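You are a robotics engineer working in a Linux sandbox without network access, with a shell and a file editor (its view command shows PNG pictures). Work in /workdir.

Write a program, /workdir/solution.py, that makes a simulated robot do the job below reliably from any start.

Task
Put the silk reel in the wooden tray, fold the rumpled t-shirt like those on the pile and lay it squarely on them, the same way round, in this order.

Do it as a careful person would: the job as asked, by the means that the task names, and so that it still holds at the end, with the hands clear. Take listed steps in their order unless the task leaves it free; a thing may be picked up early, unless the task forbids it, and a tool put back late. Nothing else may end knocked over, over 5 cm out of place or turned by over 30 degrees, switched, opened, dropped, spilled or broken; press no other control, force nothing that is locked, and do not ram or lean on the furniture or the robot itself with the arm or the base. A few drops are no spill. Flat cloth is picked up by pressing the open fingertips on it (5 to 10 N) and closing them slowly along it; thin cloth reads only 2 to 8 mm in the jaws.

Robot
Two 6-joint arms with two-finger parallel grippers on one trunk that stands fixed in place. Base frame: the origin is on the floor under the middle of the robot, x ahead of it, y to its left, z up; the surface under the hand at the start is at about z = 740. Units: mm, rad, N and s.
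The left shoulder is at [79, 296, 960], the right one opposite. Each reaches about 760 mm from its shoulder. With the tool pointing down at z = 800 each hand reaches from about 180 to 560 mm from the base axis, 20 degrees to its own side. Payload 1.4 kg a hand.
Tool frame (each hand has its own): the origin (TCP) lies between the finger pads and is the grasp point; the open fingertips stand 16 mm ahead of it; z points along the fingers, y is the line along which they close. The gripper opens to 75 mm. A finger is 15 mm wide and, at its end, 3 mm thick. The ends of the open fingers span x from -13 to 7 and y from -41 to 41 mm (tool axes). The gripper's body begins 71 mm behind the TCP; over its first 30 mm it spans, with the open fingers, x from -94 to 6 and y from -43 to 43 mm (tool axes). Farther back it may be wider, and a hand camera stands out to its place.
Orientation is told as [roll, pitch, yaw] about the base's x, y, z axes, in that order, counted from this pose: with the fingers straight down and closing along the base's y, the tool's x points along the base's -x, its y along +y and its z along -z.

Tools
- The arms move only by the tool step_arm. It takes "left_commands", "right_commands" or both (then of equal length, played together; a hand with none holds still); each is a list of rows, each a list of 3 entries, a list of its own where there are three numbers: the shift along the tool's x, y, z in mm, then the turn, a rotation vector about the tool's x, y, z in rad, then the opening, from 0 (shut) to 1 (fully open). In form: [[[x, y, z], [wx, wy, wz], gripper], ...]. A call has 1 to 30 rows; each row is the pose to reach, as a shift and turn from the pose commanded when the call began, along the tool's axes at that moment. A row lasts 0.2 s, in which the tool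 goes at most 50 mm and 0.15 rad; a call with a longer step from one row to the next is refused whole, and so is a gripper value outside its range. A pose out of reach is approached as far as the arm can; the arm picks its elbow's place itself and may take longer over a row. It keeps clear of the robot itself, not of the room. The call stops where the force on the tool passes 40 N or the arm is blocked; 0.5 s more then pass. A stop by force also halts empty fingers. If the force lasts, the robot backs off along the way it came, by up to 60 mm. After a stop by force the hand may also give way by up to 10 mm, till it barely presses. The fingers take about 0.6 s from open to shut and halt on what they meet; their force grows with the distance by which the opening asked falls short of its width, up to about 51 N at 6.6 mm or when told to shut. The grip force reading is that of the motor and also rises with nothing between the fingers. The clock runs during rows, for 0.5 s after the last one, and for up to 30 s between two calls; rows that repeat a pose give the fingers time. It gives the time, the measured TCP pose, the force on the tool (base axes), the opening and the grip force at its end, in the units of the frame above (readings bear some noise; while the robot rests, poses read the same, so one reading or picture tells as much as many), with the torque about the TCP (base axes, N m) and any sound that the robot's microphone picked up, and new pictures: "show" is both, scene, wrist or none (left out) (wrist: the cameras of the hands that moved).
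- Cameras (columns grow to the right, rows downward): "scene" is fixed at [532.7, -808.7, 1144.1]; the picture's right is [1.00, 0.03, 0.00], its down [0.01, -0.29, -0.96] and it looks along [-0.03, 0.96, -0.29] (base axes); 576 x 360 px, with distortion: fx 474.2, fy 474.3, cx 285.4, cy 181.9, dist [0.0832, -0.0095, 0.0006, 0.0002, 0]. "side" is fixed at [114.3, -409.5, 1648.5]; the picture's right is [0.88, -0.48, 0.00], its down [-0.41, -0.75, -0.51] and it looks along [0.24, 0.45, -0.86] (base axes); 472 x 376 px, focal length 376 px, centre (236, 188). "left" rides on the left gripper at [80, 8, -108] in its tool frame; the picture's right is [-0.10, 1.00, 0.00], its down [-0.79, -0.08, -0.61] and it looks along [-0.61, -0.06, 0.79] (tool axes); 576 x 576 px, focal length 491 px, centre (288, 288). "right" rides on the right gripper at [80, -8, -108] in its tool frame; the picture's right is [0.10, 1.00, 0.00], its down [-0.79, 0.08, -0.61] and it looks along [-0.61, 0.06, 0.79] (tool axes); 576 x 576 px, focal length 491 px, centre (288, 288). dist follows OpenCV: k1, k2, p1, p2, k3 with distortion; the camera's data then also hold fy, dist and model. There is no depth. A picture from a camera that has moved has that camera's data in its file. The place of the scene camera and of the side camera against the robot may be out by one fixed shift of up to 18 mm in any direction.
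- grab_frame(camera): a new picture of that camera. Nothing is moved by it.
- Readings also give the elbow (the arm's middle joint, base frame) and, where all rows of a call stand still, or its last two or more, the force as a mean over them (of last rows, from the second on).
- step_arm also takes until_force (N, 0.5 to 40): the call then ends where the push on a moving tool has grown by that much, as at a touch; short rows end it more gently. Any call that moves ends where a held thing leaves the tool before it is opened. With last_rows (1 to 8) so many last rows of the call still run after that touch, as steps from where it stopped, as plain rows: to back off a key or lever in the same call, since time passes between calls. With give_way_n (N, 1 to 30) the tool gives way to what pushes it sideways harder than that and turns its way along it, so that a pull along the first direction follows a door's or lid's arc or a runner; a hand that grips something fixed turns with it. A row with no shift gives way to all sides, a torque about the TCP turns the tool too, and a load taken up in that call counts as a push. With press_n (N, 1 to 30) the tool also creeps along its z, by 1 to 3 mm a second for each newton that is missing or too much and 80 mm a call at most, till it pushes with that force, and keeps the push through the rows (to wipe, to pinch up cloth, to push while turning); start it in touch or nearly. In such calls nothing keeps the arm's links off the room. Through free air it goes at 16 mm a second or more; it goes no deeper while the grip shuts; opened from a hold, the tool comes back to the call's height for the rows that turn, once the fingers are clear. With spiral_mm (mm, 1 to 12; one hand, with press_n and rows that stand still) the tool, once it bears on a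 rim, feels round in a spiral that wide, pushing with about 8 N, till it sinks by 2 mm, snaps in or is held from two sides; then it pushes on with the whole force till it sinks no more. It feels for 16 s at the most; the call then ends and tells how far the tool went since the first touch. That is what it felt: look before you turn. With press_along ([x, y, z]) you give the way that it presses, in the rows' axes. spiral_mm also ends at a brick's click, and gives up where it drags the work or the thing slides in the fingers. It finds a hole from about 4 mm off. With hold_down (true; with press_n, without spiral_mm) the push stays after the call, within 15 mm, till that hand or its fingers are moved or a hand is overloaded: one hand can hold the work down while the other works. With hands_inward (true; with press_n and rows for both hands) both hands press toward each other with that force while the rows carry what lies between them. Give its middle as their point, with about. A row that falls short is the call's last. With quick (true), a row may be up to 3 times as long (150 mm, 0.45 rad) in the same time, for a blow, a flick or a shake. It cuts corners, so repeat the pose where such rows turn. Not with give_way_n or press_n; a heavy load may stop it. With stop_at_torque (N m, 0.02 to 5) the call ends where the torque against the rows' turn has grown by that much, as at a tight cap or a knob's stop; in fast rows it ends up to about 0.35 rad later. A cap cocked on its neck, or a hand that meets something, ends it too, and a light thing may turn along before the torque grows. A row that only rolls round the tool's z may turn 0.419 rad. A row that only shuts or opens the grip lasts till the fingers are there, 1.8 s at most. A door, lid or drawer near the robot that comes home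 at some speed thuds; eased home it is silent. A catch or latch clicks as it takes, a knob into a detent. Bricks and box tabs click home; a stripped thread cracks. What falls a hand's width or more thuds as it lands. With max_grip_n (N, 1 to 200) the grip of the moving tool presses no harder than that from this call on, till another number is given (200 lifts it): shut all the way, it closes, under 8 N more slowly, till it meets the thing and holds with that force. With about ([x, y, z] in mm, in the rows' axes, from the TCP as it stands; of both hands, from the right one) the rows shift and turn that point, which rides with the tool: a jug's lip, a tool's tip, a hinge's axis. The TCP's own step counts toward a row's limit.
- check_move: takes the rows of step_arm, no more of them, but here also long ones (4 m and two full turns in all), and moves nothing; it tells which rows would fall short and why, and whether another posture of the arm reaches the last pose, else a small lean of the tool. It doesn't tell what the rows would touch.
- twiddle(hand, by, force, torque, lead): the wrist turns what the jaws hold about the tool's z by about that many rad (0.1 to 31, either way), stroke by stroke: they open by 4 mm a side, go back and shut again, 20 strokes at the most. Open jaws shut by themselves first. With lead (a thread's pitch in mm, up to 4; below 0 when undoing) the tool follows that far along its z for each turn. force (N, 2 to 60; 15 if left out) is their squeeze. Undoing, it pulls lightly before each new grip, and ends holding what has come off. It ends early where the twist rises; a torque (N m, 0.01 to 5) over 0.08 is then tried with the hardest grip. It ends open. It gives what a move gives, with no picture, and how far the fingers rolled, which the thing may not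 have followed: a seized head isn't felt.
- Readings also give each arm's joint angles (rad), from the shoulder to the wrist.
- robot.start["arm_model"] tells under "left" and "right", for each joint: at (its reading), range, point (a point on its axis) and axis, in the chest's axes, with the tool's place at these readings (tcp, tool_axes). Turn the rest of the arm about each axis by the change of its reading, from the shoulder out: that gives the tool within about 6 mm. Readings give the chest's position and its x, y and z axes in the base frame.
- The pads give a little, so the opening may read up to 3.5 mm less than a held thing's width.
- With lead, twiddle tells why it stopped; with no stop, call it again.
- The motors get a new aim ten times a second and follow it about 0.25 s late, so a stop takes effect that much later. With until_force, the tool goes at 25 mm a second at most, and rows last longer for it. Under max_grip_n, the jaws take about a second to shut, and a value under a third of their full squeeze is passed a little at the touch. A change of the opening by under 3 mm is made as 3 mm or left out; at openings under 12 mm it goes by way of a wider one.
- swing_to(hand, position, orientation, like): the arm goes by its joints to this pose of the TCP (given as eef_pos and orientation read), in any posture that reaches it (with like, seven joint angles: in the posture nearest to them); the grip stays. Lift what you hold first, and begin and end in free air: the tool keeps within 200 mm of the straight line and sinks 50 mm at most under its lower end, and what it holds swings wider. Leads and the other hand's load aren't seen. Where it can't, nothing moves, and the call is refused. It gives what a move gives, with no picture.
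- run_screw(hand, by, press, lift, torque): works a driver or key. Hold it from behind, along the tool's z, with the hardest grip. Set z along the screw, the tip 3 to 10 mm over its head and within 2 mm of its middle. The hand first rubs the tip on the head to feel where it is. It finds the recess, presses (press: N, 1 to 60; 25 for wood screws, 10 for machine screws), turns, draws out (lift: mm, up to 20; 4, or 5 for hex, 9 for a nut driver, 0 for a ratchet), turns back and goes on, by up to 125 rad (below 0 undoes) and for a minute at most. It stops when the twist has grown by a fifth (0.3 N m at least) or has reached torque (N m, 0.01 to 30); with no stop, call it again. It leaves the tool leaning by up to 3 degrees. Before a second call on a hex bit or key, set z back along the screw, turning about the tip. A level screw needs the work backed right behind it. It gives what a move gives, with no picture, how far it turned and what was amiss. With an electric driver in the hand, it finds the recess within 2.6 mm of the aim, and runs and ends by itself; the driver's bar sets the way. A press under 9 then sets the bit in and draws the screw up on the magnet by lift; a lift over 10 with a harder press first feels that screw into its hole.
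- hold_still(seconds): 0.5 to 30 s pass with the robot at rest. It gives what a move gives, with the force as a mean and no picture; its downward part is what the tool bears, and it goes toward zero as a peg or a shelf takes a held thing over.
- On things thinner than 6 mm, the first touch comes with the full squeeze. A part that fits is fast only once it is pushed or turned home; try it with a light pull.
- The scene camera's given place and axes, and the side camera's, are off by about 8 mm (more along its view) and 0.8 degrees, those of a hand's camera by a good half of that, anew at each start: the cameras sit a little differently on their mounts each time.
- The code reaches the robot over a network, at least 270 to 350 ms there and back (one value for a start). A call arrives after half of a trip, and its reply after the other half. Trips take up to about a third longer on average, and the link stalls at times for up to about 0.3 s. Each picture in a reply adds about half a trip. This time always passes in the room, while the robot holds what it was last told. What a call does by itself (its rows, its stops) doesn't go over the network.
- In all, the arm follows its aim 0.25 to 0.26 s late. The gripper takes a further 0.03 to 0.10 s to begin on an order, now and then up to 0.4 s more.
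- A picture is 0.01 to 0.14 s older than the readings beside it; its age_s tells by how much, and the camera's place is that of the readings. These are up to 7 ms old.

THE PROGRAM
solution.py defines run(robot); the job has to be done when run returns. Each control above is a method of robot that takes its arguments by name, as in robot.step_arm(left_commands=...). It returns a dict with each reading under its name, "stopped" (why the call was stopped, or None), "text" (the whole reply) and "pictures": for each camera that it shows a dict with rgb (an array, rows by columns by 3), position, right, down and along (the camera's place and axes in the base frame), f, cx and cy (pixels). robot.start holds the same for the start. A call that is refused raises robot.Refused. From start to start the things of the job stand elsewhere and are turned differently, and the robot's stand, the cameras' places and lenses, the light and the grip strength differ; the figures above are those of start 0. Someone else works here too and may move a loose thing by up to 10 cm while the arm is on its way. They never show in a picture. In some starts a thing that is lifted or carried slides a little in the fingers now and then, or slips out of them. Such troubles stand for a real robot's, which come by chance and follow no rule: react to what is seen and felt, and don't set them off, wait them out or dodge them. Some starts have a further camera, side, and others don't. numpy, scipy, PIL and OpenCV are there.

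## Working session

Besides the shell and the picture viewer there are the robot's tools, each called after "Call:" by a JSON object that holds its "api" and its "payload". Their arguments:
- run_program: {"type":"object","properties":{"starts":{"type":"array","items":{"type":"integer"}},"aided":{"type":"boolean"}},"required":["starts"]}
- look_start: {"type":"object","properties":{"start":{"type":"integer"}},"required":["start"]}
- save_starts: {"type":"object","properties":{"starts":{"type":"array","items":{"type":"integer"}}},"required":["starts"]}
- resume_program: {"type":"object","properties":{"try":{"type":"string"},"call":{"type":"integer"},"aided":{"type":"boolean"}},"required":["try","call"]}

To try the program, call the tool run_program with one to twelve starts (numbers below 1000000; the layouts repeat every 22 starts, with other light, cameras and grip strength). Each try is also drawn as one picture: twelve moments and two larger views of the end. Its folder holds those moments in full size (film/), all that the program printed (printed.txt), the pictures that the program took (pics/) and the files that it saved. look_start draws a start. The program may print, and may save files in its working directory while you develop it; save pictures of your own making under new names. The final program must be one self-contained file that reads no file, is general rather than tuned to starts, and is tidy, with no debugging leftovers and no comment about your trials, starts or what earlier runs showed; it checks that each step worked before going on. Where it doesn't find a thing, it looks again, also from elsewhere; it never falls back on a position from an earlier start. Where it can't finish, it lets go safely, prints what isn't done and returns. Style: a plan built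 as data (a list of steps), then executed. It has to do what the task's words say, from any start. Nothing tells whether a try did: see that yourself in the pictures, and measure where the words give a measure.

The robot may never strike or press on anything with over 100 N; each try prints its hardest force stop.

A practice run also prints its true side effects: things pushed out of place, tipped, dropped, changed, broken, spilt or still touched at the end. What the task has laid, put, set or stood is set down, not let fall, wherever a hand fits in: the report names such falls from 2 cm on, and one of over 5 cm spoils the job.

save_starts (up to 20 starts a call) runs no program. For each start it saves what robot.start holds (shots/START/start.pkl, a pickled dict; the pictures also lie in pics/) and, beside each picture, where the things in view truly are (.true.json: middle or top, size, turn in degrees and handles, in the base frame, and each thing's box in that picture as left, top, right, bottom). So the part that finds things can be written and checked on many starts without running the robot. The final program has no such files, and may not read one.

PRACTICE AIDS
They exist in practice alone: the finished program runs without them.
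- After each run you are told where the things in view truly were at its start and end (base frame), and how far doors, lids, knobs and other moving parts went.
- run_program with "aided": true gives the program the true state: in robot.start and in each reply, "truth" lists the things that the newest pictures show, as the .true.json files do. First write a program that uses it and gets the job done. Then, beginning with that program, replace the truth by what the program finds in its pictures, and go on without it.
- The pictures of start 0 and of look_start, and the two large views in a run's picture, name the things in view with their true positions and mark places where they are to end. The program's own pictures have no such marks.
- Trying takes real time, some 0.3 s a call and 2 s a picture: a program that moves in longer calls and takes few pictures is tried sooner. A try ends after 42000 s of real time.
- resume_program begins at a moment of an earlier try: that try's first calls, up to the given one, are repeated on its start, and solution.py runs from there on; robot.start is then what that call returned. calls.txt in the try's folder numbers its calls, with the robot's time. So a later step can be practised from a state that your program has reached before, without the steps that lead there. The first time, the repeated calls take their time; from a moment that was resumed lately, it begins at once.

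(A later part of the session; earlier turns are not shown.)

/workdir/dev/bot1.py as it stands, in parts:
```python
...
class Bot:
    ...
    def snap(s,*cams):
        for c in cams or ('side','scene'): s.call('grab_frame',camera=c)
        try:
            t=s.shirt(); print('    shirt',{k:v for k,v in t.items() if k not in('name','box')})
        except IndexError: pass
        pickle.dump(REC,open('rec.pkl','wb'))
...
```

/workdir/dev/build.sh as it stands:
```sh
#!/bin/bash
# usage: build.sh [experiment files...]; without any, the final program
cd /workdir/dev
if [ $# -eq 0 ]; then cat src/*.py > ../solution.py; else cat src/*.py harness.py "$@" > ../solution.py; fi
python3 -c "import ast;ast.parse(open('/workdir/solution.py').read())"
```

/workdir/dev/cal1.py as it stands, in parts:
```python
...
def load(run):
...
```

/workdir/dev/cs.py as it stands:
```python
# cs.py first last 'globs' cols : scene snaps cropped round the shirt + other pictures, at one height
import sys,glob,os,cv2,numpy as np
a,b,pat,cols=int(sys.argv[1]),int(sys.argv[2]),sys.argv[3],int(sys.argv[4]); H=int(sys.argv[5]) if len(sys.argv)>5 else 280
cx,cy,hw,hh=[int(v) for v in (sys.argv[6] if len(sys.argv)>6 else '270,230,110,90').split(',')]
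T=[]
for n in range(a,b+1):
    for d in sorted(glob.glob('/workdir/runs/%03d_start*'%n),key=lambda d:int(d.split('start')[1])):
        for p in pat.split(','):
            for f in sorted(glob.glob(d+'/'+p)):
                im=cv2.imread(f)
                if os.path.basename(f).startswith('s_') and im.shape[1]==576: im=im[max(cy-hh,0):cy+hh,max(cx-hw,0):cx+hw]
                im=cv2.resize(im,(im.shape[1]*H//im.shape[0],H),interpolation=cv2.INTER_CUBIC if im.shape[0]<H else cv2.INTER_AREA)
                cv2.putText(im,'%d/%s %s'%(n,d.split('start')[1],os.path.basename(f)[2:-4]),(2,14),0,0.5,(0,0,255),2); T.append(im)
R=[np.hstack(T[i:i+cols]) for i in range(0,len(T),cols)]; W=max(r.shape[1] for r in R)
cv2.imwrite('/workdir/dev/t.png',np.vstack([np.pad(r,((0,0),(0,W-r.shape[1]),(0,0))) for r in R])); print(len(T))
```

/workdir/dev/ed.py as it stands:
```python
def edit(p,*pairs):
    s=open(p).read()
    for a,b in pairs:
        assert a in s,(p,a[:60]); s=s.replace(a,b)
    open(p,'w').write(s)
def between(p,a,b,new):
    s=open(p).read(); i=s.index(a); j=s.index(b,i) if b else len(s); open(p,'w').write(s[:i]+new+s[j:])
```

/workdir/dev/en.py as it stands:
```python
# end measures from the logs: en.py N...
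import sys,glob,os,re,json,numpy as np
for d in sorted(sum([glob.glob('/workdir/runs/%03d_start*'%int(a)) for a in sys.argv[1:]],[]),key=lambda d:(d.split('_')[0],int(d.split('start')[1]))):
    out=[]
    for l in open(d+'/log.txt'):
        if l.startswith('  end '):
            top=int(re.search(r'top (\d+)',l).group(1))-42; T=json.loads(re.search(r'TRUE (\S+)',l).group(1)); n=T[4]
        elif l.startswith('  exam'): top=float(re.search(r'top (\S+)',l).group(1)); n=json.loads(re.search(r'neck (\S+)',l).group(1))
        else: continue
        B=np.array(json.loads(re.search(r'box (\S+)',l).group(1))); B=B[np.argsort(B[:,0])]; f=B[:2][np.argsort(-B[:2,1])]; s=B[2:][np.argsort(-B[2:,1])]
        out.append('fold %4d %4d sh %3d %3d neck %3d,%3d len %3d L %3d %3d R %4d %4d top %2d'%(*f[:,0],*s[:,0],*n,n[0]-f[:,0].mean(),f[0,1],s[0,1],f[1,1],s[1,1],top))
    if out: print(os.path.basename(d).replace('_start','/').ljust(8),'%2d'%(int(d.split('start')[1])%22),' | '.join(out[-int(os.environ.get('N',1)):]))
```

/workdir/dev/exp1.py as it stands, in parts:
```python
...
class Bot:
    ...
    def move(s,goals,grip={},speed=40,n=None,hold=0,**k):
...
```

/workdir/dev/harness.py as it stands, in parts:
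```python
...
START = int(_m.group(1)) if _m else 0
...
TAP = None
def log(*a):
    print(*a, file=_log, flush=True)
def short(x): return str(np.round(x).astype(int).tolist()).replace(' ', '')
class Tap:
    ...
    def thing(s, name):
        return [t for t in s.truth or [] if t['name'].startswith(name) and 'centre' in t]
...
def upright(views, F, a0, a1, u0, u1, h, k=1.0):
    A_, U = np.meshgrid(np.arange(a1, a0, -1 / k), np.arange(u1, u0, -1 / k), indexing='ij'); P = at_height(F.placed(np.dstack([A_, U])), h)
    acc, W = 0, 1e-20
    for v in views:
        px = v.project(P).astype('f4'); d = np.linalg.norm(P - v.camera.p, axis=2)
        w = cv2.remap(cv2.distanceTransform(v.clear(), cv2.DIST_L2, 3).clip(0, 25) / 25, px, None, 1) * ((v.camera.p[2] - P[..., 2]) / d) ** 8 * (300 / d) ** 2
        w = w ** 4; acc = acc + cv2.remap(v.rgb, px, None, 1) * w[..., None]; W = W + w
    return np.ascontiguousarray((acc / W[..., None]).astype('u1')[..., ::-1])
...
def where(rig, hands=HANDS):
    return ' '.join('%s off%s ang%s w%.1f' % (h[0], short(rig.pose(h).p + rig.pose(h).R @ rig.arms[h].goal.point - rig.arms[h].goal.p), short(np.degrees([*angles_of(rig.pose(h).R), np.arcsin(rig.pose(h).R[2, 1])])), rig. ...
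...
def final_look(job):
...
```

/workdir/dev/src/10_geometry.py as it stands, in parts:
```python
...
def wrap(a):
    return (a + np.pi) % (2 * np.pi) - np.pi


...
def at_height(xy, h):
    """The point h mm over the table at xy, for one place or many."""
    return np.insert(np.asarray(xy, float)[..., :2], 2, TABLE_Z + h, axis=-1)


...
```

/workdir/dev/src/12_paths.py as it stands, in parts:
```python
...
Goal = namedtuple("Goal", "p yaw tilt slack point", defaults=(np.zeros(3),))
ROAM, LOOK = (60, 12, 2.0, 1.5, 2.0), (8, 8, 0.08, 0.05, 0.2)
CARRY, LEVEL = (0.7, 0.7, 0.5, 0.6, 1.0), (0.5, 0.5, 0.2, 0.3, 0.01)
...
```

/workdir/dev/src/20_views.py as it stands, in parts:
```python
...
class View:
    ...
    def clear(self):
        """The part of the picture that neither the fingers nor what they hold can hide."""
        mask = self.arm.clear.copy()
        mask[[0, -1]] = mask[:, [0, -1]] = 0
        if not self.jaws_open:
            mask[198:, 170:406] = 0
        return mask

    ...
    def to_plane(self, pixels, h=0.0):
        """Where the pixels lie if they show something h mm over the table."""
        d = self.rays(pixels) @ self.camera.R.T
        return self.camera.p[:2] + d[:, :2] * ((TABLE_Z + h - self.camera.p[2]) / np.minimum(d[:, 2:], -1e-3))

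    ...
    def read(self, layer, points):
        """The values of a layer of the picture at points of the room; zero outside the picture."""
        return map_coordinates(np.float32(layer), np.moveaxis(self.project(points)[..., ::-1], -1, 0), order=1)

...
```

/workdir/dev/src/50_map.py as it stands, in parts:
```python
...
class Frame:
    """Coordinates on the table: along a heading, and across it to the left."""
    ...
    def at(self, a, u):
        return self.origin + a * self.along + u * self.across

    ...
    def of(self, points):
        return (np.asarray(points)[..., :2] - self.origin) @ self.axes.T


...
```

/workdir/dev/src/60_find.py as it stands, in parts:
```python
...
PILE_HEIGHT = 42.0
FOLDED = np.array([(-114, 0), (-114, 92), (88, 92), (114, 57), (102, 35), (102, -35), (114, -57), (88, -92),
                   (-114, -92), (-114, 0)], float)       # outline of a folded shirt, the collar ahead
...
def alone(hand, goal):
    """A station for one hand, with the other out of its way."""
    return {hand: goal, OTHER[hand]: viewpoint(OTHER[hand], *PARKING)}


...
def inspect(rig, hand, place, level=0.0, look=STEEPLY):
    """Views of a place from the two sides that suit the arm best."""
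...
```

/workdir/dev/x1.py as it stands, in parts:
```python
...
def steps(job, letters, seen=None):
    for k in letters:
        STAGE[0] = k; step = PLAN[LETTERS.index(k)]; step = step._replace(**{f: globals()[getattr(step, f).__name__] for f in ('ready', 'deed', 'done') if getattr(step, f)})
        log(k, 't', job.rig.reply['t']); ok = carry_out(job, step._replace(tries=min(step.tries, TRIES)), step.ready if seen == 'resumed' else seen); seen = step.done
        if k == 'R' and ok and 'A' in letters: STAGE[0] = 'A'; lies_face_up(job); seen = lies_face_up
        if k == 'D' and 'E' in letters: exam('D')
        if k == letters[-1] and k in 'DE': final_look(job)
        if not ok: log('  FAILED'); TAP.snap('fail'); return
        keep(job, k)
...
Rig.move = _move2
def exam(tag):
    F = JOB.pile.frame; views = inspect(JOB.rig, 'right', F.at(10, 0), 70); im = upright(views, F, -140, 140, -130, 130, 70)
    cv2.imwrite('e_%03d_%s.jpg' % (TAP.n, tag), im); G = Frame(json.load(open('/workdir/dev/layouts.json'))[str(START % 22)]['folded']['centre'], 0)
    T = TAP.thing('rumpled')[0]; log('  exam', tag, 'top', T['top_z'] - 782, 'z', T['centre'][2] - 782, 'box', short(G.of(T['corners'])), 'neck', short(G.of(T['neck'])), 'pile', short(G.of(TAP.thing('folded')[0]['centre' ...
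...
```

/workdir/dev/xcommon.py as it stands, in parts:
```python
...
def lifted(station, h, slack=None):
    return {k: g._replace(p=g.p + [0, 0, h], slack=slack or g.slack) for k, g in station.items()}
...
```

```bash
cd /workdir/dev; python3 - <<'E'
from ed import edit
s=open('x1.py').read()
a=s.index('def exam(tag):'); 
s=s[:a]+'''def print_at(views, F):
    out = []
    for v in views:
        r, g, b = cv2.split(cv2.GaussianBlur(v.rgb, (0, 0), 1.0).astype(np.float32) + 4)
        m = (np.log(r / g) > np.maximum(0.4, 0.34 + 0.75 * np.log(g / b))) & v.colours.cloth & (v.clear() > 0)
        P = F.of(v.to_plane(np.argwhere(m)[:, ::-1], PILE_HEIGHT + 18)); P = P[(abs(P) < 110).all(axis=1)]
        out.append(short(P.mean(axis=0)) + '%d' % len(P) if len(P) else '-')
    return out
def exam(tag):
    F = JOB.pile.frame; views = inspect(JOB.rig, 'right', F.at(0, 0), 60); im = upright(views, F, -140, 140, -130, 130, 58)
    cv2.polylines(im, [np.int32([130, 140] - FOLDED[:, ::-1])], True, (255, 0, 0), 1)
    cv2.imwrite('e_%03d_%s.jpg' % (TAP.n, tag), im); G = Frame(json.load(open('/workdir/dev/layouts.json'))[str(START % 22)]['folded']['centre'], 0)
    for T in TAP.thing('rumpled'): log('  exam', tag, 'top', T['top_z'] - 782, 'z', T['centre'][2] - 782, 'box', short(G.of(T['corners'])), 'neck', short(G.of(T['neck'])), 'own', short(G.of(T['own_corners'])), 'pile', *[short(G.of(t['centre'])) for t in TAP.thing('folded')[:1]], 'print', *print_at(views, F))
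def drag(a, da, h=7, u=0):
    rig, F = JOB.rig, JOB.pile.frame
    g = lambda a: {'right': Goal(at_height(F.at(a, u), PILE_HEIGHT + h), wrap(F.angle), 0.1, LEVEL)}
    rig.move(alone('right', lifted(g(a), 60)['right']), way=ROAM); rig.move(g(a), speed=80); log('   ', where(rig, ['right']))
    rig.move(g(a + da), speed=25, rest=1); log('   ', where(rig, ['right'])); rig.move(lifted(g(a + da), 60))
_smooth_out = smooth_out
BEFORE = ''
def smooth_out(job):
    exec(BEFORE, globals()); _smooth_out(job)
V1 = ("SRABCDE", "TUGS = ((-60, 0), (-10, 4), (30, 22), (-80, -8))")
V2 = ("SRABCDE", "TUGS = ((25, 22), (-10, 0), (-50, 0), (-80, -8))")
V3 = ("SRABCDE", "BEFORE = 'drag(0, 22); exam(\\"drag\\")'")
V4 = ("SRABCDE", "BEFORE = 'drag(-10, 36); exam(\\"drag\\")'")
PLANS = {None: V3, 220: V1, 223: V1, 236: V1, 221: V2, 234: V2, 233: V4, 241: V4, 237: V4}
'''
s=s.replace("if k == letters[-1] and k in 'DE': final_look(job)","if k == 'E': exam('E'); TAP.snap('end')")
open('x1.py','w').write(s)
E
./build.sh x1.py; timeout 550 python3 fake.py 233 2>&1 | tail -3; grep -v "^#" /tmp/dry_start233/log.txt | tail -22
```

```text
  seen 4 area 89 a -118..227 [-133,82] [-176,141] [-194,169] [-142,176] sides [225,367,290,322] top 54 TRUE [[-14,-181],[233,-114],[183,176],[-138,-122],[-74,108]]
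  fit 1 [111,1] miss 2.0
   pile [388,-467] 0  true [388,-467,771]
  pinch l off[-13,22,-46] ang[57,-17,5] w7.2 r off[-39,-20,-49] ang[30,10,1] w7.2
   JUMP 1.04 [4, 0, 4] 8
  hold l off[0,-1,9] ang[47,21,-28] w7.2 r off[-2,-4,3] ang[41,30,22] w7.2
  spread ['left'] l off[2,1,-4] ang[-5,66,-63] w7.2 r off[3,-1,-2] ang[-5,25,0] w7.2
  spread ['right'] l off[2,1,-1] ang[-5,55,-47] w50.0 r off[1,-4,-2] ang[-9,25,-3] w7.2
  overhang [78,305]
  SAYS Did not manage to lay it on the pile.
  seen 4 area 89 a -118..227 [-133,82] [-176,141] [-194,169] [-142,176] sides [225,367,290,322] top 54 TRUE [[-14,-181],[233,-114],[183,176],[-138,-122],[-74,108]]
  fit 1 [111,1] miss 2.0
   pile [388,-467] 0  true [388,-467,771]
  pinch l off[-13,22,-46] ang[57,-17,5] w7.2 r off[-39,-20,-49] ang[30,10,1] w7.2
   JUMP 1.04 [4, 0, 4] 8
  hold l off[0,-1,9] ang[47,21,-28] w7.2 r off[-2,-4,3] ang[41,30,22] w7.2
  spread ['left'] l off[2,1,-4] ang[-5,66,-63] w7.2 r off[3,-1,-2] ang[-5,25,0] w7.2
  spread ['right'] l off[2,1,-1] ang[-5,55,-47] w50.0 r off[1,-4,-2] ang[-9,25,-3] w7.2
  overhang [78,305]
  SAYS Did not manage to lay it on the pile.
  exam D top 12.0 z -34.0 box [[102,625],[-144,352],[86,176],[248,454]] neck [230,412] own [[-16,574],[-144,352],[97,182],[113,620]] pile [0,0] print - -
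  FAILED
```

```bash
cd /workdir/dev; tail -22 fake.py
```

```text
    _A(s,*h);import cv2;s.clear=np.zeros((576,576),'u1');cv2.fillPoly(s.clear,[np.array(g['CLEAR_OF_GRIPPER'])],1);s.clear[:]=1
g['Arm'].__init__=init
SH={4:[(195,92),(220,57),(220,-57),(173,-140),(92,-255),(10,-193),(27,-159),(-220,-156),(-220,92)],8:[(195,92),(220,57),(220,-57),(195,-92),(-220,-92),(-220,92)],14:[(110,92),(110,-92),(-90,-92),(-112,-57),(-112,57),(-90,92)]}
_see=g['see_shirt']
def see(job,frame,targets,level):
    _see(job,frame,targets,level)
    if level in SH: job.shirt=g['outlines'](g['painted'](frame.placed(np.array(SH[level]))))[0]
g['see_shirt']=see;g['edge_shift']=lambda *a:0.0
T={t['name'].split()[0]:t for t in st['truth'] if 'centre' in t}
import json;T=json.load(open('/workdir/dev/layouts.json'))[str(s%22)];where={'reel':np.array(T['silk']['centre'][:2])}
def fake(f,place):
    real=g[f]
    def h(views): real(views);return g['Sight'](g['Frame'](place(),0.),True)
    g[f]=h
fake('find_reel',lambda:where['reel']);fake('find_tray',lambda:T['wooden']['centre']);fake('find_pile',lambda:T['folded']['centre'])
_carry=g['carry_reel'];g['reel_near']=lambda v,p:g['Sight'](g['Frame'](p[0],0.),True) if len(p) else None
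def carry(job):
    R.thick=30;r=_carry(job);R.thick=7.2;where['reel']=job.reel.frame.origin;return r
def _old(job):
    R.thick=30;_carry(job);R.thick=7.2;where['reel']=job.reel.frame.origin
g['carry_reel']=carry;R.thick=7.2;g['is_over_tray']=lambda *a:True
g['run'](R())
```

```bash
cd /workdir/dev; sed -i "s/^g\['run'\](R())/_oh=g['overhang'];g['overhang']=lambda job:_oh(job)*0\ng['run'](R())/" fake.py; (timeout 550 python3 fake.py 233 2>&1 | tail -3 &  timeout 550 python3 fake.py 220 2>&1 | tail -3; wait); grep -v "^#" /tmp/dry_start233/log.txt | tail -7;  grep -v "^#" /tmp/dry_start220/log.txt | tail -4
```

```text
  exam D top 12.0 z -34.0 box [[102,625],[-144,352],[86,176],[248,454]] neck [230,412] own [[-16,574],[-144,352],[97,182],[113,620]] pile [0,0] print - -
E t 0.0
    r off[-4,1,-6] ang[0,-1,0] w75.0
    r off[3,2,-3] ang[0,6,0] w75.0
  exam drag top 12.0 z -34.0 box [[102,625],[-144,352],[86,176],[248,454]] neck [230,412] own [[-16,574],[-144,352],[97,182],[113,620]] pile [0,0] print - -
  overhang [70,305]
  exam E top 12.0 z -34.0 box [[102,625],[-144,352],[86,176],[248,454]] neck [230,412] own [[-16,574],[-144,352],[97,182],[113,620]] pile [0,0] print - -
  exam D top 12.0 z -34.0 box [[80,589],[-165,316],[66,141],[227,418]] neck [209,377] own [[-38,537],[-165,316],[77,146],[91,584]] pile [0,0] print - -
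E t 0.0
  overhang [172,71]
  exam E top 12.0 z -34.0 box [[80,589],[-165,316],[66,141],[227,418]] neck [209,377] own [[-38,537],[-165,316],[77,146],[91,584]] pile [0,0] print - -
```

Call:
{"api": "run_program", "payload": {"starts": [220,221,222,223,228,233,234,236,237,238,239,241], "aided": true}}

```text
start 220: the program ran to its end; ended at 400 s after 222 calls; force stops 0; side effects: none; picture: runs/097_start220/film.png
truly, at the start (base frame, mm): silk reel middle [666.0, -145.0, 761.0], turned -50.0 degrees; wooden tray top [285.0, 405.0, 744.0], turned -107.0 degrees; rumpled t-shirt middle [372.0, 119.0, 748.0], its own corners (two of the hem, then the upper outer ends) [[300.0, 270.0, 742.0], [173.0, 49.0, 742.0], [415.0, -121.0, 743.0], [429.0, 317.0, 741.0]], the middle of its top edge [547.0, 110.0, 742.0], 67% lying open; folded yellow t-shirt middle [338.0, -267.0, 771.0], turned -89.0 degrees; wooden tray middle [285.0, 405.0, 750.0], turned -107.0 degrees; folded yellow t-shirt middle [349.0, -274.0, 750.0], turned -91.0 degrees; neck disc middle [319.0, -555.0, 744.0], turned -90.0 degrees; shoulder piece middle [222.0, -555.0, 753.0], turned -77.0 degrees
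truly, at the end (base frame, mm): silk reel middle [285.0, 408.0, 766.0], turned 55.0 degrees; wooden tray top [285.0, 405.0, 744.0], turned -107.0 degrees; rumpled t-shirt middle [332.0, -277.0, 793.0], its own corners (two of the hem, then the upper outer ends) [[410.0, -258.0, 799.0], [387.0, -316.0, 788.0], [368.0, -237.0, 795.0], [374.0, -295.0, 791.0]], the middle of its top edge [427.0, -278.0, 783.0], 29% lying open; folded yellow t-shirt middle [338.0, -267.0, 771.0], turned -89.0 degrees; folded yellow t-shirt middle [349.0, -274.0, 750.0], turned -91.0 degrees; wooden tray middle [285.0, 405.0, 750.0], turned -107.0 degrees; neck disc middle [319.0, -555.0, 744.0], turned -90.0 degrees; shoulder piece middle [222.0, -555.0, 753.0], turned -77.0 degrees

start 221: the program ran to its end; ended at 350 s after 190 calls; force stops 0; side effects: none; picture: runs/097_start221/film.png
truly, at the start (base frame, mm): silk reel middle [574.0, -149.0, 761.0], turned 67.0 degrees; wooden tray top [288.0, 479.0, 744.0], turned -112.0 degrees; rumpled t-shirt middle [382.0, 200.0, 748.0], its own corners (two of the hem, then the upper outer ends) [[281.0, 334.0, 742.0], [202.0, 91.0, 742.0], [473.0, -26.0, 743.0], [398.0, 406.0, 741.0]], the middle of its top edge [555.0, 227.0, 742.0], 67% lying open; folded yellow t-shirt middle [338.0, -217.0, 771.0], turned -89.0 degrees; neck disc middle [319.0, -505.0, 744.0], turned -90.0 degrees; folded yellow t-shirt middle [349.0, -224.0, 750.0], turned -91.0 degrees; shoulder piece middle [222.0, -505.0, 753.0], turned -77.0 degrees; wooden tray middle [288.0, 479.0, 750.0], turned -112.0 degrees; form slice middle [418.0, -622.0, 753.0], turned -97.0 degrees
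truly, at the end (base frame, mm): silk reel middle [274.0, 474.0, 766.0], turned -175.0 degrees; wooden tray top [288.0, 479.0, 744.0], turned -112.0 degrees; rumpled t-shirt middle [339.0, -216.0, 792.0], its own corners (two of the hem, then the upper outer ends) [[407.0, -133.0, 789.0], [350.0, -247.0, 787.0], [407.0, -172.0, 798.0], [379.0, -225.0, 787.0]], the middle of its top edge [461.0, -207.0, 771.0], 31% lying open; folded yellow t-shirt middle [338.0, -217.0, 771.0], turned -89.0 degrees; folded yellow t-shirt middle [349.0, -224.0, 750.0], turned -91.0 degrees; wooden tray middle [288.0, 479.0, 750.0], turned -112.0 degrees; shoulder piece middle [222.0, -505.0, 753.0], turned -77.0 degrees

start 222: the program ran to its end; ended at 410 s after 225 calls; force stops 0; side effects: none; picture: runs/097_start222/film.png
truly, at the start (base frame, mm): silk reel middle [514.0, -280.0, 761.0], turned -87.0 degrees; wooden tray top [375.0, 512.0, 744.0], turned -126.0 degrees; rumpled t-shirt middle [383.0, 158.0, 748.0], its own corners (two of the hem, then the upper outer ends) [[304.0, 306.0, 742.0], [188.0, 79.0, 742.0], [438.0, -79.0, 743.0], [431.0, 359.0, 741.0]], the middle of its top edge [559.0, 158.0, 742.0], 67% lying open; folded yellow t-shirt middle [338.0, -267.0, 771.0], turned -89.0 degrees; folded yellow t-shirt middle [349.0, -274.0, 750.0], turned -91.0 degrees; neck disc middle [319.0, -555.0, 744.0], turned -90.0 degrees; shoulder piece middle [222.0, -555.0, 753.0], turned -77.0 degrees; wooden tray middle [375.0, 512.0, 750.0], turned -126.0 degrees
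truly, at the end (base frame, mm): silk reel middle [380.0, 518.0, 766.0], turned 11.0 degrees; wooden tray top [375.0, 512.0, 744.0], turned -126.0 degrees; rumpled t-shirt middle [327.0, -271.0, 794.0], its own corners (two of the hem, then the upper outer ends) [[411.0, -235.0, 790.0], [357.0, -297.0, 787.0], [378.0, -220.0, 801.0], [369.0, -295.0, 787.0]], the middle of its top edge [437.0, -255.0, 794.0], 28% lying open; folded yellow t-shirt middle [338.0, -267.0, 771.0], turned -89.0 degrees; folded yellow t-shirt middle [349.0, -274.0, 750.0], turned -91.0 degrees; wooden tray middle [375.0, 512.0, 750.0], turned -126.0 degrees; neck disc middle [319.0, -555.0, 744.0], turned -90.0 degrees; shoulder piece middle [222.0, -555.0, 753.0], turned -77.0 degrees

start 223: the program ran to its end; ended at 394 s after 216 calls; force stops 0; side effects: none; picture: runs/097_start223/film.png
truly, at the start (base frame, mm): silk reel middle [546.0, -187.0, 761.0], turned -90.0 degrees; wooden tray top [260.0, 352.0, 744.0], turned -127.0 degrees; rumpled t-shirt middle [408.0, 34.0, 748.0], its own corners (two of the hem, then the upper outer ends) [[295.0, 159.0, 742.0], [238.0, -90.0, 742.0], [519.0, -182.0, 743.0], [405.0, 241.0, 741.0]], the middle of its top edge [578.0, 77.0, 742.0], 67% lying open; folded yellow t-shirt middle [338.0, -367.0, 771.0], turned -89.0 degrees; folded yellow t-shirt middle [349.0, -374.0, 750.0], turned -91.0 degrees; wooden tray middle [260.0, 352.0, 750.0], turned -127.0 degrees
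truly, at the end (base frame, mm): silk reel middle [255.0, 350.0, 766.0], turned 52.0 degrees; wooden tray top [260.0, 352.0, 744.0], turned -127.0 degrees; rumpled t-shirt middle [336.0, -375.0, 793.0], its own corners (two of the hem, then the upper outer ends) [[415.0, -341.0, 793.0], [396.0, -415.0, 789.0], [379.0, -326.0, 802.0], [374.0, -384.0, 787.0]], the middle of its top edge [447.0, -361.0, 783.0], 29% lying open; folded yellow t-shirt middle [338.0, -367.0, 771.0], turned -89.0 degrees; folded yellow t-shirt middle [349.0, -374.0, 750.0], turned -91.0 degrees; wooden tray middle [260.0, 352.0, 750.0], turned -127.0 degrees

start 228: the program ran to its end; ended at 417 s after 230 calls; force stops 0; side effects: none; picture: runs/097_start228/film.png
truly, at the start (base frame, mm): silk reel middle [541.0, -316.0, 761.0], turned -96.0 degrees; wooden tray top [375.0, 476.0, 744.0], turned -111.0 degrees; rumpled t-shirt middle [399.0, 170.0, 748.0], its own corners (two of the hem, then the upper outer ends) [[303.0, 308.0, 742.0], [214.0, 69.0, 742.0], [479.0, -59.0, 742.0], [424.0, 375.0, 741.0]], the middle of its top edge [573.0, 189.0, 742.0], 67% lying open; neck disc middle [319.0, -505.0, 744.0], turned -90.0 degrees; shoulder piece middle [222.0, -505.0, 753.0], turned -77.0 degrees; folded yellow t-shirt middle [338.0, -217.0, 771.0], turned -89.0 degrees; folded yellow t-shirt middle [349.0, -224.0, 750.0], turned -91.0 degrees; wooden tray middle [375.0, 476.0, 750.0], turned -111.0 degrees; form slice middle [318.0, -622.0, 753.0], turned -95.0 degrees; bun foot middle [221.0, -622.0, 754.0], turned -78.0 degrees; form slice middle [418.0, -622.0, 753.0], turned -97.0 degrees; form slice middle [315.0, -744.0, 753.0], turned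 -100.0 degrees; hem plate middle [417.0, -745.0, 751.0], turned -84.0 degrees
truly, at the end (base frame, mm): silk reel middle [385.0, 483.0, 766.0], turned -7.0 degrees; wooden tray top [375.0, 476.0, 744.0], turned -111.0 degrees; rumpled t-shirt middle [321.0, -219.0, 794.0], its own corners (two of the hem, then the upper outer ends) [[411.0, -198.0, 795.0], [352.0, -243.0, 788.0], [368.0, -190.0, 801.0], [333.0, -229.0, 786.0]], the middle of its top edge [435.0, -213.0, 783.0], 28% lying open; folded yellow t-shirt middle [338.0, -217.0, 771.0], turned -89.0 degrees; folded yellow t-shirt middle [349.0, -224.0, 750.0], turned -91.0 degrees; wooden tray middle [375.0, 476.0, 750.0], turned -111.0 degrees; neck disc middle [319.0, -505.0, 744.0], turned -90.0 degrees; shoulder piece middle [222.0, -505.0, 753.0], turned -77.0 degrees

start 233: the program ran to its end; ended at 409 s after 224 calls; force stops 0; side effects: none; picture: runs/097_start233/film.png
truly, at the start (base frame, mm): silk reel middle [580.0, -335.0, 761.0], turned -115.0 degrees; wooden tray top [361.0, 220.0, 744.0], turned -62.0 degrees; rumpled t-shirt middle [443.0, -45.0, 748.0], its own corners (two of the hem, then the upper outer ends) [[372.0, 107.0, 742.0], [244.0, -115.0, 742.0], [485.0, -285.0, 743.0], [501.0, 153.0, 741.0]], the middle of its top edge [618.0, -55.0, 742.0], 68% lying open; folded yellow t-shirt middle [388.0, -467.0, 771.0], turned -89.0 degrees; wooden tray middle [361.0, 220.0, 750.0], turned -62.0 degrees; folded yellow t-shirt middle [399.0, -474.0, 750.0], turned -91.0 degrees
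truly, at the end (base frame, mm): silk reel middle [360.0, 228.0, 766.0], turned -48.0 degrees; wooden tray top [361.0, 220.0, 744.0], turned -62.0 degrees; rumpled t-shirt middle [389.0, -470.0, 795.0], its own corners (two of the hem, then the upper outer ends) [[460.0, -432.0, 790.0], [445.0, -504.0, 790.0], [440.0, -427.0, 804.0], [457.0, -475.0, 787.0]], the middle of its top edge [488.0, -464.0, 783.0], 28% lying open; folded yellow t-shirt middle [388.0, -467.0, 771.0], turned -89.0 degrees; folded yellow t-shirt middle [399.0, -474.0, 750.0], turned -91.0 degrees; wooden tray middle [361.0, 220.0, 750.0], turned -62.0 degrees; neck disc middle [369.0, -755.0, 744.0], turned -90.0 degrees

start 234: the program ran to its end; ended at 399 s after 230 calls; force stops 0; side effects: none; picture: runs/097_start234/film.png
truly, at the start (base frame, mm): silk reel middle [536.0, -225.0, 761.0], turned 151.0 degrees; wooden tray top [392.0, 457.0, 744.0], turned -97.0 degrees; rumpled t-shirt middle [446.0, 66.0, 748.0], its own corners (two of the hem, then the upper outer ends) [[367.0, 214.0, 742.0], [251.0, -13.0, 742.0], [501.0, -171.0, 743.0], [494.0, 267.0, 741.0]], the middle of its top edge [622.0, 66.0, 742.0], 67% lying open; folded yellow t-shirt middle [338.0, -317.0, 771.0], turned -89.0 degrees; folded yellow t-shirt middle [349.0, -324.0, 750.0], turned -91.0 degrees; wooden tray middle [392.0, 457.0, 750.0], turned -97.0 degrees
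truly, at the end (base frame, mm): silk reel middle [386.0, 454.0, 766.0], turned -114.0 degrees; wooden tray top [392.0, 457.0, 744.0], turned -97.0 degrees; rumpled t-shirt middle [331.0, -322.0, 791.0], its own corners (two of the hem, then the upper outer ends) [[411.0, -308.0, 792.0], [401.0, -369.0, 789.0], [368.0, -274.0, 797.0], [385.0, -337.0, 789.0]], the middle of its top edge [445.0, -321.0, 783.0], 31% lying open; folded yellow t-shirt middle [338.0, -317.0, 771.0], turned -89.0 degrees; folded yellow t-shirt middle [349.0, -324.0, 750.0], turned -91.0 degrees; wooden tray middle [392.0, 457.0, 750.0], turned -97.0 degrees

start 236: the program ran to its end; ended at 417 s after 223 calls; force stops 0; side effects: none; picture: runs/097_start236/film.png
truly, at the start (base frame, mm): silk reel middle [577.0, -325.0, 761.0], turned -42.0 degrees; wooden tray top [349.0, 303.0, 744.0], turned -107.0 degrees; rumpled t-shirt middle [424.0, -47.0, 748.0], its own corners (two of the hem, then the upper outer ends) [[344.0, 101.0, 742.0], [229.0, -127.0, 742.0], [480.0, -284.0, 743.0], [471.0, 154.0, 741.0]], the middle of its top edge [599.0, -46.0, 742.0], 67% lying open; folded yellow t-shirt middle [338.0, -417.0, 771.0], turned -89.0 degrees; folded yellow t-shirt middle [349.0, -424.0, 750.0], turned -91.0 degrees; wooden tray middle [349.0, 303.0, 750.0], turned -107.0 degrees
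truly, at the end (base frame, mm): silk reel middle [346.0, 304.0, 766.0], turned 37.0 degrees; wooden tray top [349.0, 303.0, 744.0], turned -107.0 degrees; rumpled t-shirt middle [333.0, -421.0, 795.0], its own corners (two of the hem, then the upper outer ends) [[413.0, -402.0, 795.0], [403.0, -447.0, 789.0], [373.0, -386.0, 811.0], [349.0, -436.0, 786.0]], the middle of its top edge [441.0, -414.0, 783.0], 28% lying open; folded yellow t-shirt middle [338.0, -416.0, 771.0], turned -89.0 degrees; folded yellow t-shirt middle [349.0, -424.0, 750.0], turned -91.0 degrees; wooden tray middle [349.0, 303.0, 750.0], turned -107.0 degrees

start 237: the program ran to its end; ended at 395 s after 224 calls; force stops 0; side effects: none; picture: runs/097_start237/film.png
truly, at the start (base frame, mm): silk reel middle [583.0, -304.0, 761.0], turned -170.0 degrees; wooden tray top [341.0, 375.0, 744.0], turned -100.0 degrees; rumpled t-shirt middle [459.0, 52.0, 748.0], its own corners (two of the hem, then the upper outer ends) [[404.0, 210.0, 742.0], [254.0, 4.0, 742.0], [476.0, -191.0, 743.0], [538.0, 243.0, 741.0]], the middle of its top edge [632.0, 24.0, 742.0], 67% lying open; folded yellow t-shirt middle [388.0, -367.0, 771.0], turned -89.0 degrees; folded yellow t-shirt middle [399.0, -374.0, 750.0], turned -91.0 degrees; wooden tray middle [341.0, 375.0, 750.0], turned -100.0 degrees; shoulder piece middle [272.0, -655.0, 753.0], turned -77.0 degrees; neck disc middle [369.0, -655.0, 744.0], turned -90.0 degrees
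truly, at the end (base frame, mm): silk reel middle [343.0, 378.0, 766.0], turned -87.0 degrees; wooden tray top [341.0, 375.0, 744.0], turned -100.0 degrees; rumpled t-shirt middle [386.0, -374.0, 793.0], its own corners (two of the hem, then the upper outer ends) [[453.0, -361.0, 793.0], [442.0, -427.0, 789.0], [430.0, -321.0, 803.0], [448.0, -375.0, 796.0]], the middle of its top edge [460.0, -351.0, 783.0], 29% lying open; folded yellow t-shirt middle [388.0, -367.0, 771.0], turned -89.0 degrees; folded yellow t-shirt middle [399.0, -374.0, 750.0], turned -91.0 degrees; wooden tray middle [341.0, 375.0, 750.0], turned -100.0 degrees

start 238: the program ran to its end; ended at 403 s after 230 calls; force stops 0; side effects: none; picture: runs/097_start238/film.png
truly, at the start (base frame, mm): silk reel middle [581.0, -379.0, 761.0], turned -113.0 degrees; wooden tray top [355.0, 319.0, 744.0], turned -92.0 degrees; rumpled t-shirt middle [453.0, -29.0, 748.0], its own corners (two of the hem, then the upper outer ends) [[366.0, 115.0, 742.0], [262.0, -118.0, 742.0], [520.0, -263.0, 743.0], [490.0, 174.0, 741.0]], the middle of its top edge [628.0, -20.0, 742.0], 67% lying open; wooden tray middle [355.0, 319.0, 750.0], turned -92.0 degrees; folded yellow t-shirt middle [388.0, -417.0, 771.0], turned -89.0 degrees; folded yellow t-shirt middle [399.0, -424.0, 750.0], turned -91.0 degrees
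truly, at the end (base frame, mm): silk reel middle [352.0, 321.0, 766.0], turned -31.0 degrees; wooden tray top [355.0, 319.0, 744.0], turned -92.0 degrees; rumpled t-shirt middle [383.0, -429.0, 793.0], its own corners (two of the hem, then the upper outer ends) [[453.0, -393.0, 793.0], [449.0, -464.0, 789.0], [422.0, -383.0, 805.0], [418.0, -433.0, 788.0]], the middle of its top edge [490.0, -419.0, 783.0], 28% lying open; folded yellow t-shirt middle [389.0, -416.0, 771.0], turned -88.0 degrees; folded yellow t-shirt middle [399.0, -423.0, 750.0], turned -91.0 degrees; wooden tray middle [355.0, 319.0, 750.0], turned -92.0 degrees; shoulder piece middle [272.0, -705.0, 753.0], turned -77.0 degrees

start 239: the program ran to its end; ended at 399 s after 224 calls; force stops 0; side effects: none; picture: runs/097_start239/film.png
truly, at the start (base frame, mm): silk reel middle [572.0, -228.0, 761.0], turned -115.0 degrees; wooden tray top [401.0, 534.0, 744.0], turned -55.0 degrees; rumpled t-shirt middle [431.0, 155.0, 748.0], its own corners (two of the hem, then the upper outer ends) [[353.0, 304.0, 742.0], [236.0, 77.0, 742.0], [484.0, -82.0, 743.0], [480.0, 356.0, 741.0]], the middle of its top edge [607.0, 154.0, 742.0], 67% lying open; shoulder piece middle [272.0, -505.0, 753.0], turned -77.0 degrees; neck disc middle [369.0, -505.0, 744.0], turned -90.0 degrees; folded yellow t-shirt middle [388.0, -217.0, 771.0], turned -89.0 degrees; folded yellow t-shirt middle [399.0, -224.0, 750.0], turned -91.0 degrees; form slice middle [368.0, -622.0, 753.0], turned -95.0 degrees; form slice middle [468.0, -622.0, 753.0], turned -97.0 degrees; wooden tray middle [401.0, 534.0, 750.0], turned -55.0 degrees
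truly, at the end (base frame, mm): silk reel middle [404.0, 538.0, 766.0], turned -28.0 degrees; wooden tray top [401.0, 534.0, 744.0], turned -55.0 degrees; rumpled t-shirt middle [380.0, -221.0, 793.0], its own corners (two of the hem, then the upper outer ends) [[460.0, -186.0, 792.0], [443.0, -252.0, 788.0], [427.0, -180.0, 799.0], [387.0, -205.0, 786.0]], the middle of its top edge [464.0, -211.0, 783.0], 30% lying open; folded yellow t-shirt middle [388.0, -217.0, 771.0], turned -89.0 degrees; folded yellow t-shirt middle [399.0, -224.0, 750.0], turned -91.0 degrees; wooden tray middle [401.0, 534.0, 750.0], turned -55.0 degrees; neck disc middle [369.0, -505.0, 744.0], turned -90.0 degrees; shoulder piece middle [272.0, -505.0, 753.0], turned -77.0 degrees

start 241: the program ran to its end; ended at 411 s after 234 calls; force stops 0; side effects: none; picture: runs/097_start241/film.png
truly, at the start (base frame, mm): silk reel middle [589.0, -356.0, 761.0], turned 42.0 degrees; wooden tray top [424.0, 320.0, 744.0], turned -117.0 degrees; rumpled t-shirt middle [491.0, -80.0, 748.0], its own corners (two of the hem, then the upper outer ends) [[390.0, 54.0, 742.0], [310.0, -188.0, 742.0], [581.0, -306.0, 743.0], [508.0, 126.0, 741.0]], the middle of its top edge [665.0, -54.0, 742.0], 67% lying open; folded yellow t-shirt middle [388.0, -467.0, 771.0], turned -89.0 degrees; folded yellow t-shirt middle [399.0, -474.0, 750.0], turned -91.0 degrees; wooden tray middle [424.0, 320.0, 750.0], turned -117.0 degrees
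truly, at the end (base frame, mm): silk reel middle [421.0, 320.0, 766.0], turned 127.0 degrees; wooden tray top [424.0, 320.0, 744.0], turned -117.0 degrees; rumpled t-shirt middle [382.0, -456.0, 794.0], its own corners (two of the hem, then the upper outer ends) [[439.0, -428.0, 801.0], [440.0, -488.0, 796.0], [424.0, -418.0, 805.0], [409.0, -455.0, 788.0]], the middle of its top edge [485.0, -427.0, 783.0], 28% lying open; folded yellow t-shirt middle [388.0, -467.0, 771.0], turned -89.0 degrees; folded yellow t-shirt middle [399.0, -474.0, 750.0], turned -91.0 degrees; wooden tray middle [424.0, 320.0, 750.0], turned -117.0 degrees; neck disc middle [369.0, -755.0, 744.0], turned -90.0 degrees
```

```bash
cd /workdir/dev; N=3 python3 en.py 97 | sed 's/ | /\n            /g'; grep -h "SAYS\|FAILED\|Trace" ../runs/097*/log.txt; python3 cs.py 97 97 'e_*_D.jpg,e_*_E.jpg' 6 300
```

```text
097/220   0 fold  -95 -101 sh  91  91 neck  78, -7 len 176 L  91  80 R -103  -96 top 54
            fold  -96 -103 sh  98 112 neck  89,-11 len 188 L  88  92 R -105  -92 top 32
097/221   1 fold  -96 -108 sh 122 102 neck 120, 11 len 222 L  95  87 R -101  -82 top 42
            fold  -93 -110 sh 116 110 neck 123, 10 len 224 L  95  94 R -100  -83 top 31
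097/222   2 fold  -94 -108 sh  89  92 neck  94,  8 len 195 L  79  94 R  -98  -73 top 52
            fold  -94 -109 sh  90  94 neck  95,  8 len 196 L  79  97 R  -97  -74 top 48
            fold -105 -112 sh  94  97 neck  99, 12 len 207 L  78 100 R  -98  -74 top 29
097/223   3 fold  -87 -103 sh  96 103 neck 102,  7 len 197 L  90  95 R -101  -89 top 42
            fold  -95 -104 sh 103 112 neck 109,  6 len 208 L  77  92 R -106  -91 top 31
097/228   8 fold  -95 -107 sh  91  68 neck  92,  7 len 193 L  92  79 R  -96  -86 top 43
            fold  -94 -107 sh  94  88 neck  93,  7 len 193 L  93  81 R  -96  -69 top 42
            fold  -98 -115 sh  96  75 neck  97,  4 len 203 L  92  80 R  -95  -91 top 29
097/233  13 fold  -99 -100 sh  89 104 neck  91,  7 len 190 L  93  99 R -103  -70 top 49
            fold  -81 -102 sh 111 105 neck 100,  3 len 191 L  98  93 R  -98  -80 top 44
            fold  -85 -104 sh 110 104 neck 100,  3 len 194 L  99  93 R  -97  -80 top 39
097/234  14 fold  -94 -107 sh  92 105 neck 101, -2 len 201 L  95 104 R -101  -85 top 36
            fold  -95 -111 sh  97 108 neck 107, -4 len 210 L  95 103 R -101  -88 top 28
097/236  16 fold  -80 -105 sh  85  99 neck  95,  7 len 187 L  99  97 R  -86  -88 top 49
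            fold  -85 -108 sh 101 107 neck 103,  3 len 199 L  94  91 R  -92  -93 top 38
097/237  17 fold -104 -102 sh  93 108 neck  67, 22 len 170 L  72  92 R -112  -55 top 46
            fold  -88 -103 sh 109 121 neck  70, 16 len 165 L  78  87 R -107  -48 top 40
            fold  -98 -106 sh  97 113 neck  72, 16 len 174 L  75  98 R -107  -63 top 35
097/238  18 fold  -96 -107 sh  83 110 neck  99, -1 len 200 L  84  85 R -101  -89 top 45
            fold  -95 -107 sh  98 109 neck  99, -1 len 200 L  85  76 R -101  -89 top 45
            fold  -98 -108 sh 101 114 neck 102, -2 len 205 L  82  80 R -103  -90 top 31
097/239  19 fold -100 -102 sh 104 105 neck  70,  6 len 171 L  92  84 R -104  -84 top 45
            fold  -98 -103 sh 107 106 neck  72,  6 len 172 L  92  85 R -103  -85 top 38
            fold -104 -110 sh 107 104 neck  76,  6 len 183 L  90  89 R -104  -89 top 32
097/241  21 fold -117  -84 sh  91 106 neck  94, 40 len 194 L  84 104 R  -98  -62 top 51
            fold -108  -83 sh 100 125 neck  96, 40 len 191 L  81 104 R  -98  -46 top 40
            fold -116  -86 sh  99 113 neck  97, 40 len 198 L  81 104 R  -97  -60 top 37
  SAYS Could not put the silk reel in the tray: the left hand is empty.
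24
```

View /workdir/dev/t.png

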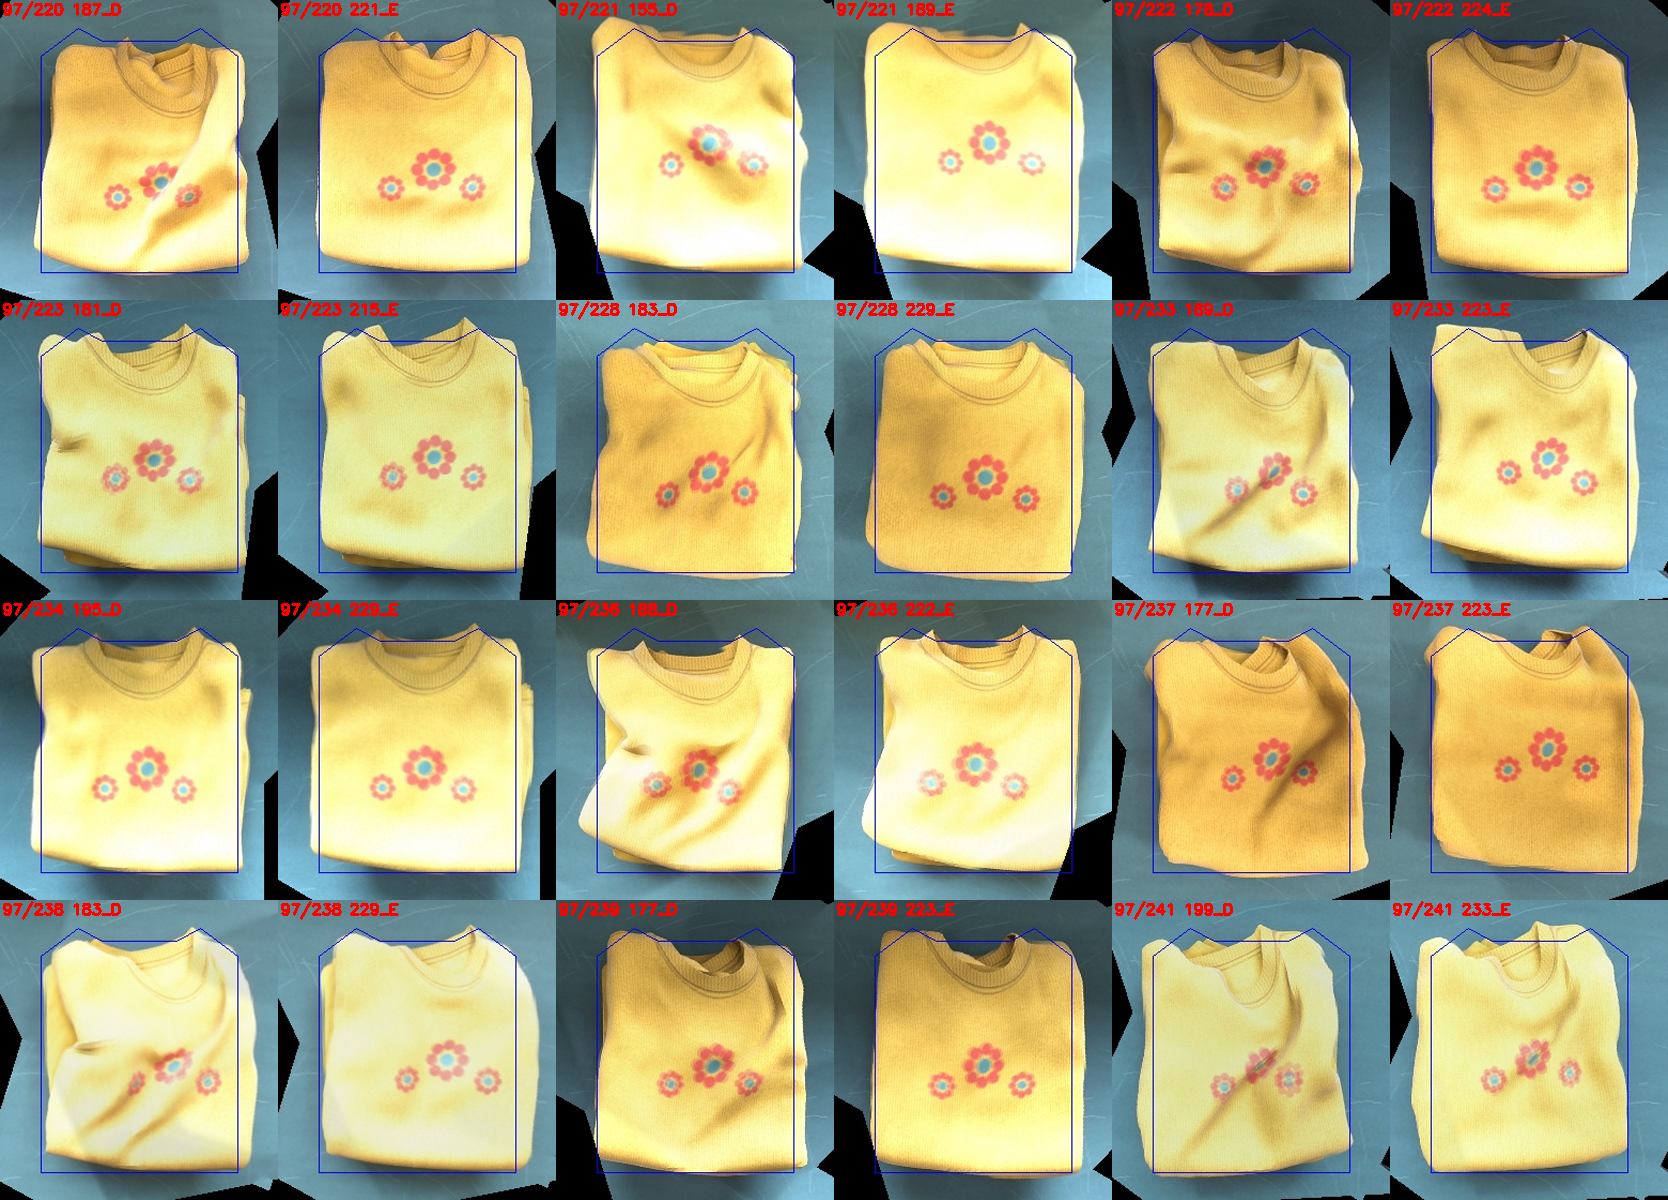

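```bash
cd /workdir/dev; python3 ln.py 97 | cut -c1-115; grep -l "SAYS" ../runs/097*/log.txt; python3 cs.py 97 97 'o_*_c.jpg' 6 300
```

```text
../runs/097_start234/log.txt
12
```

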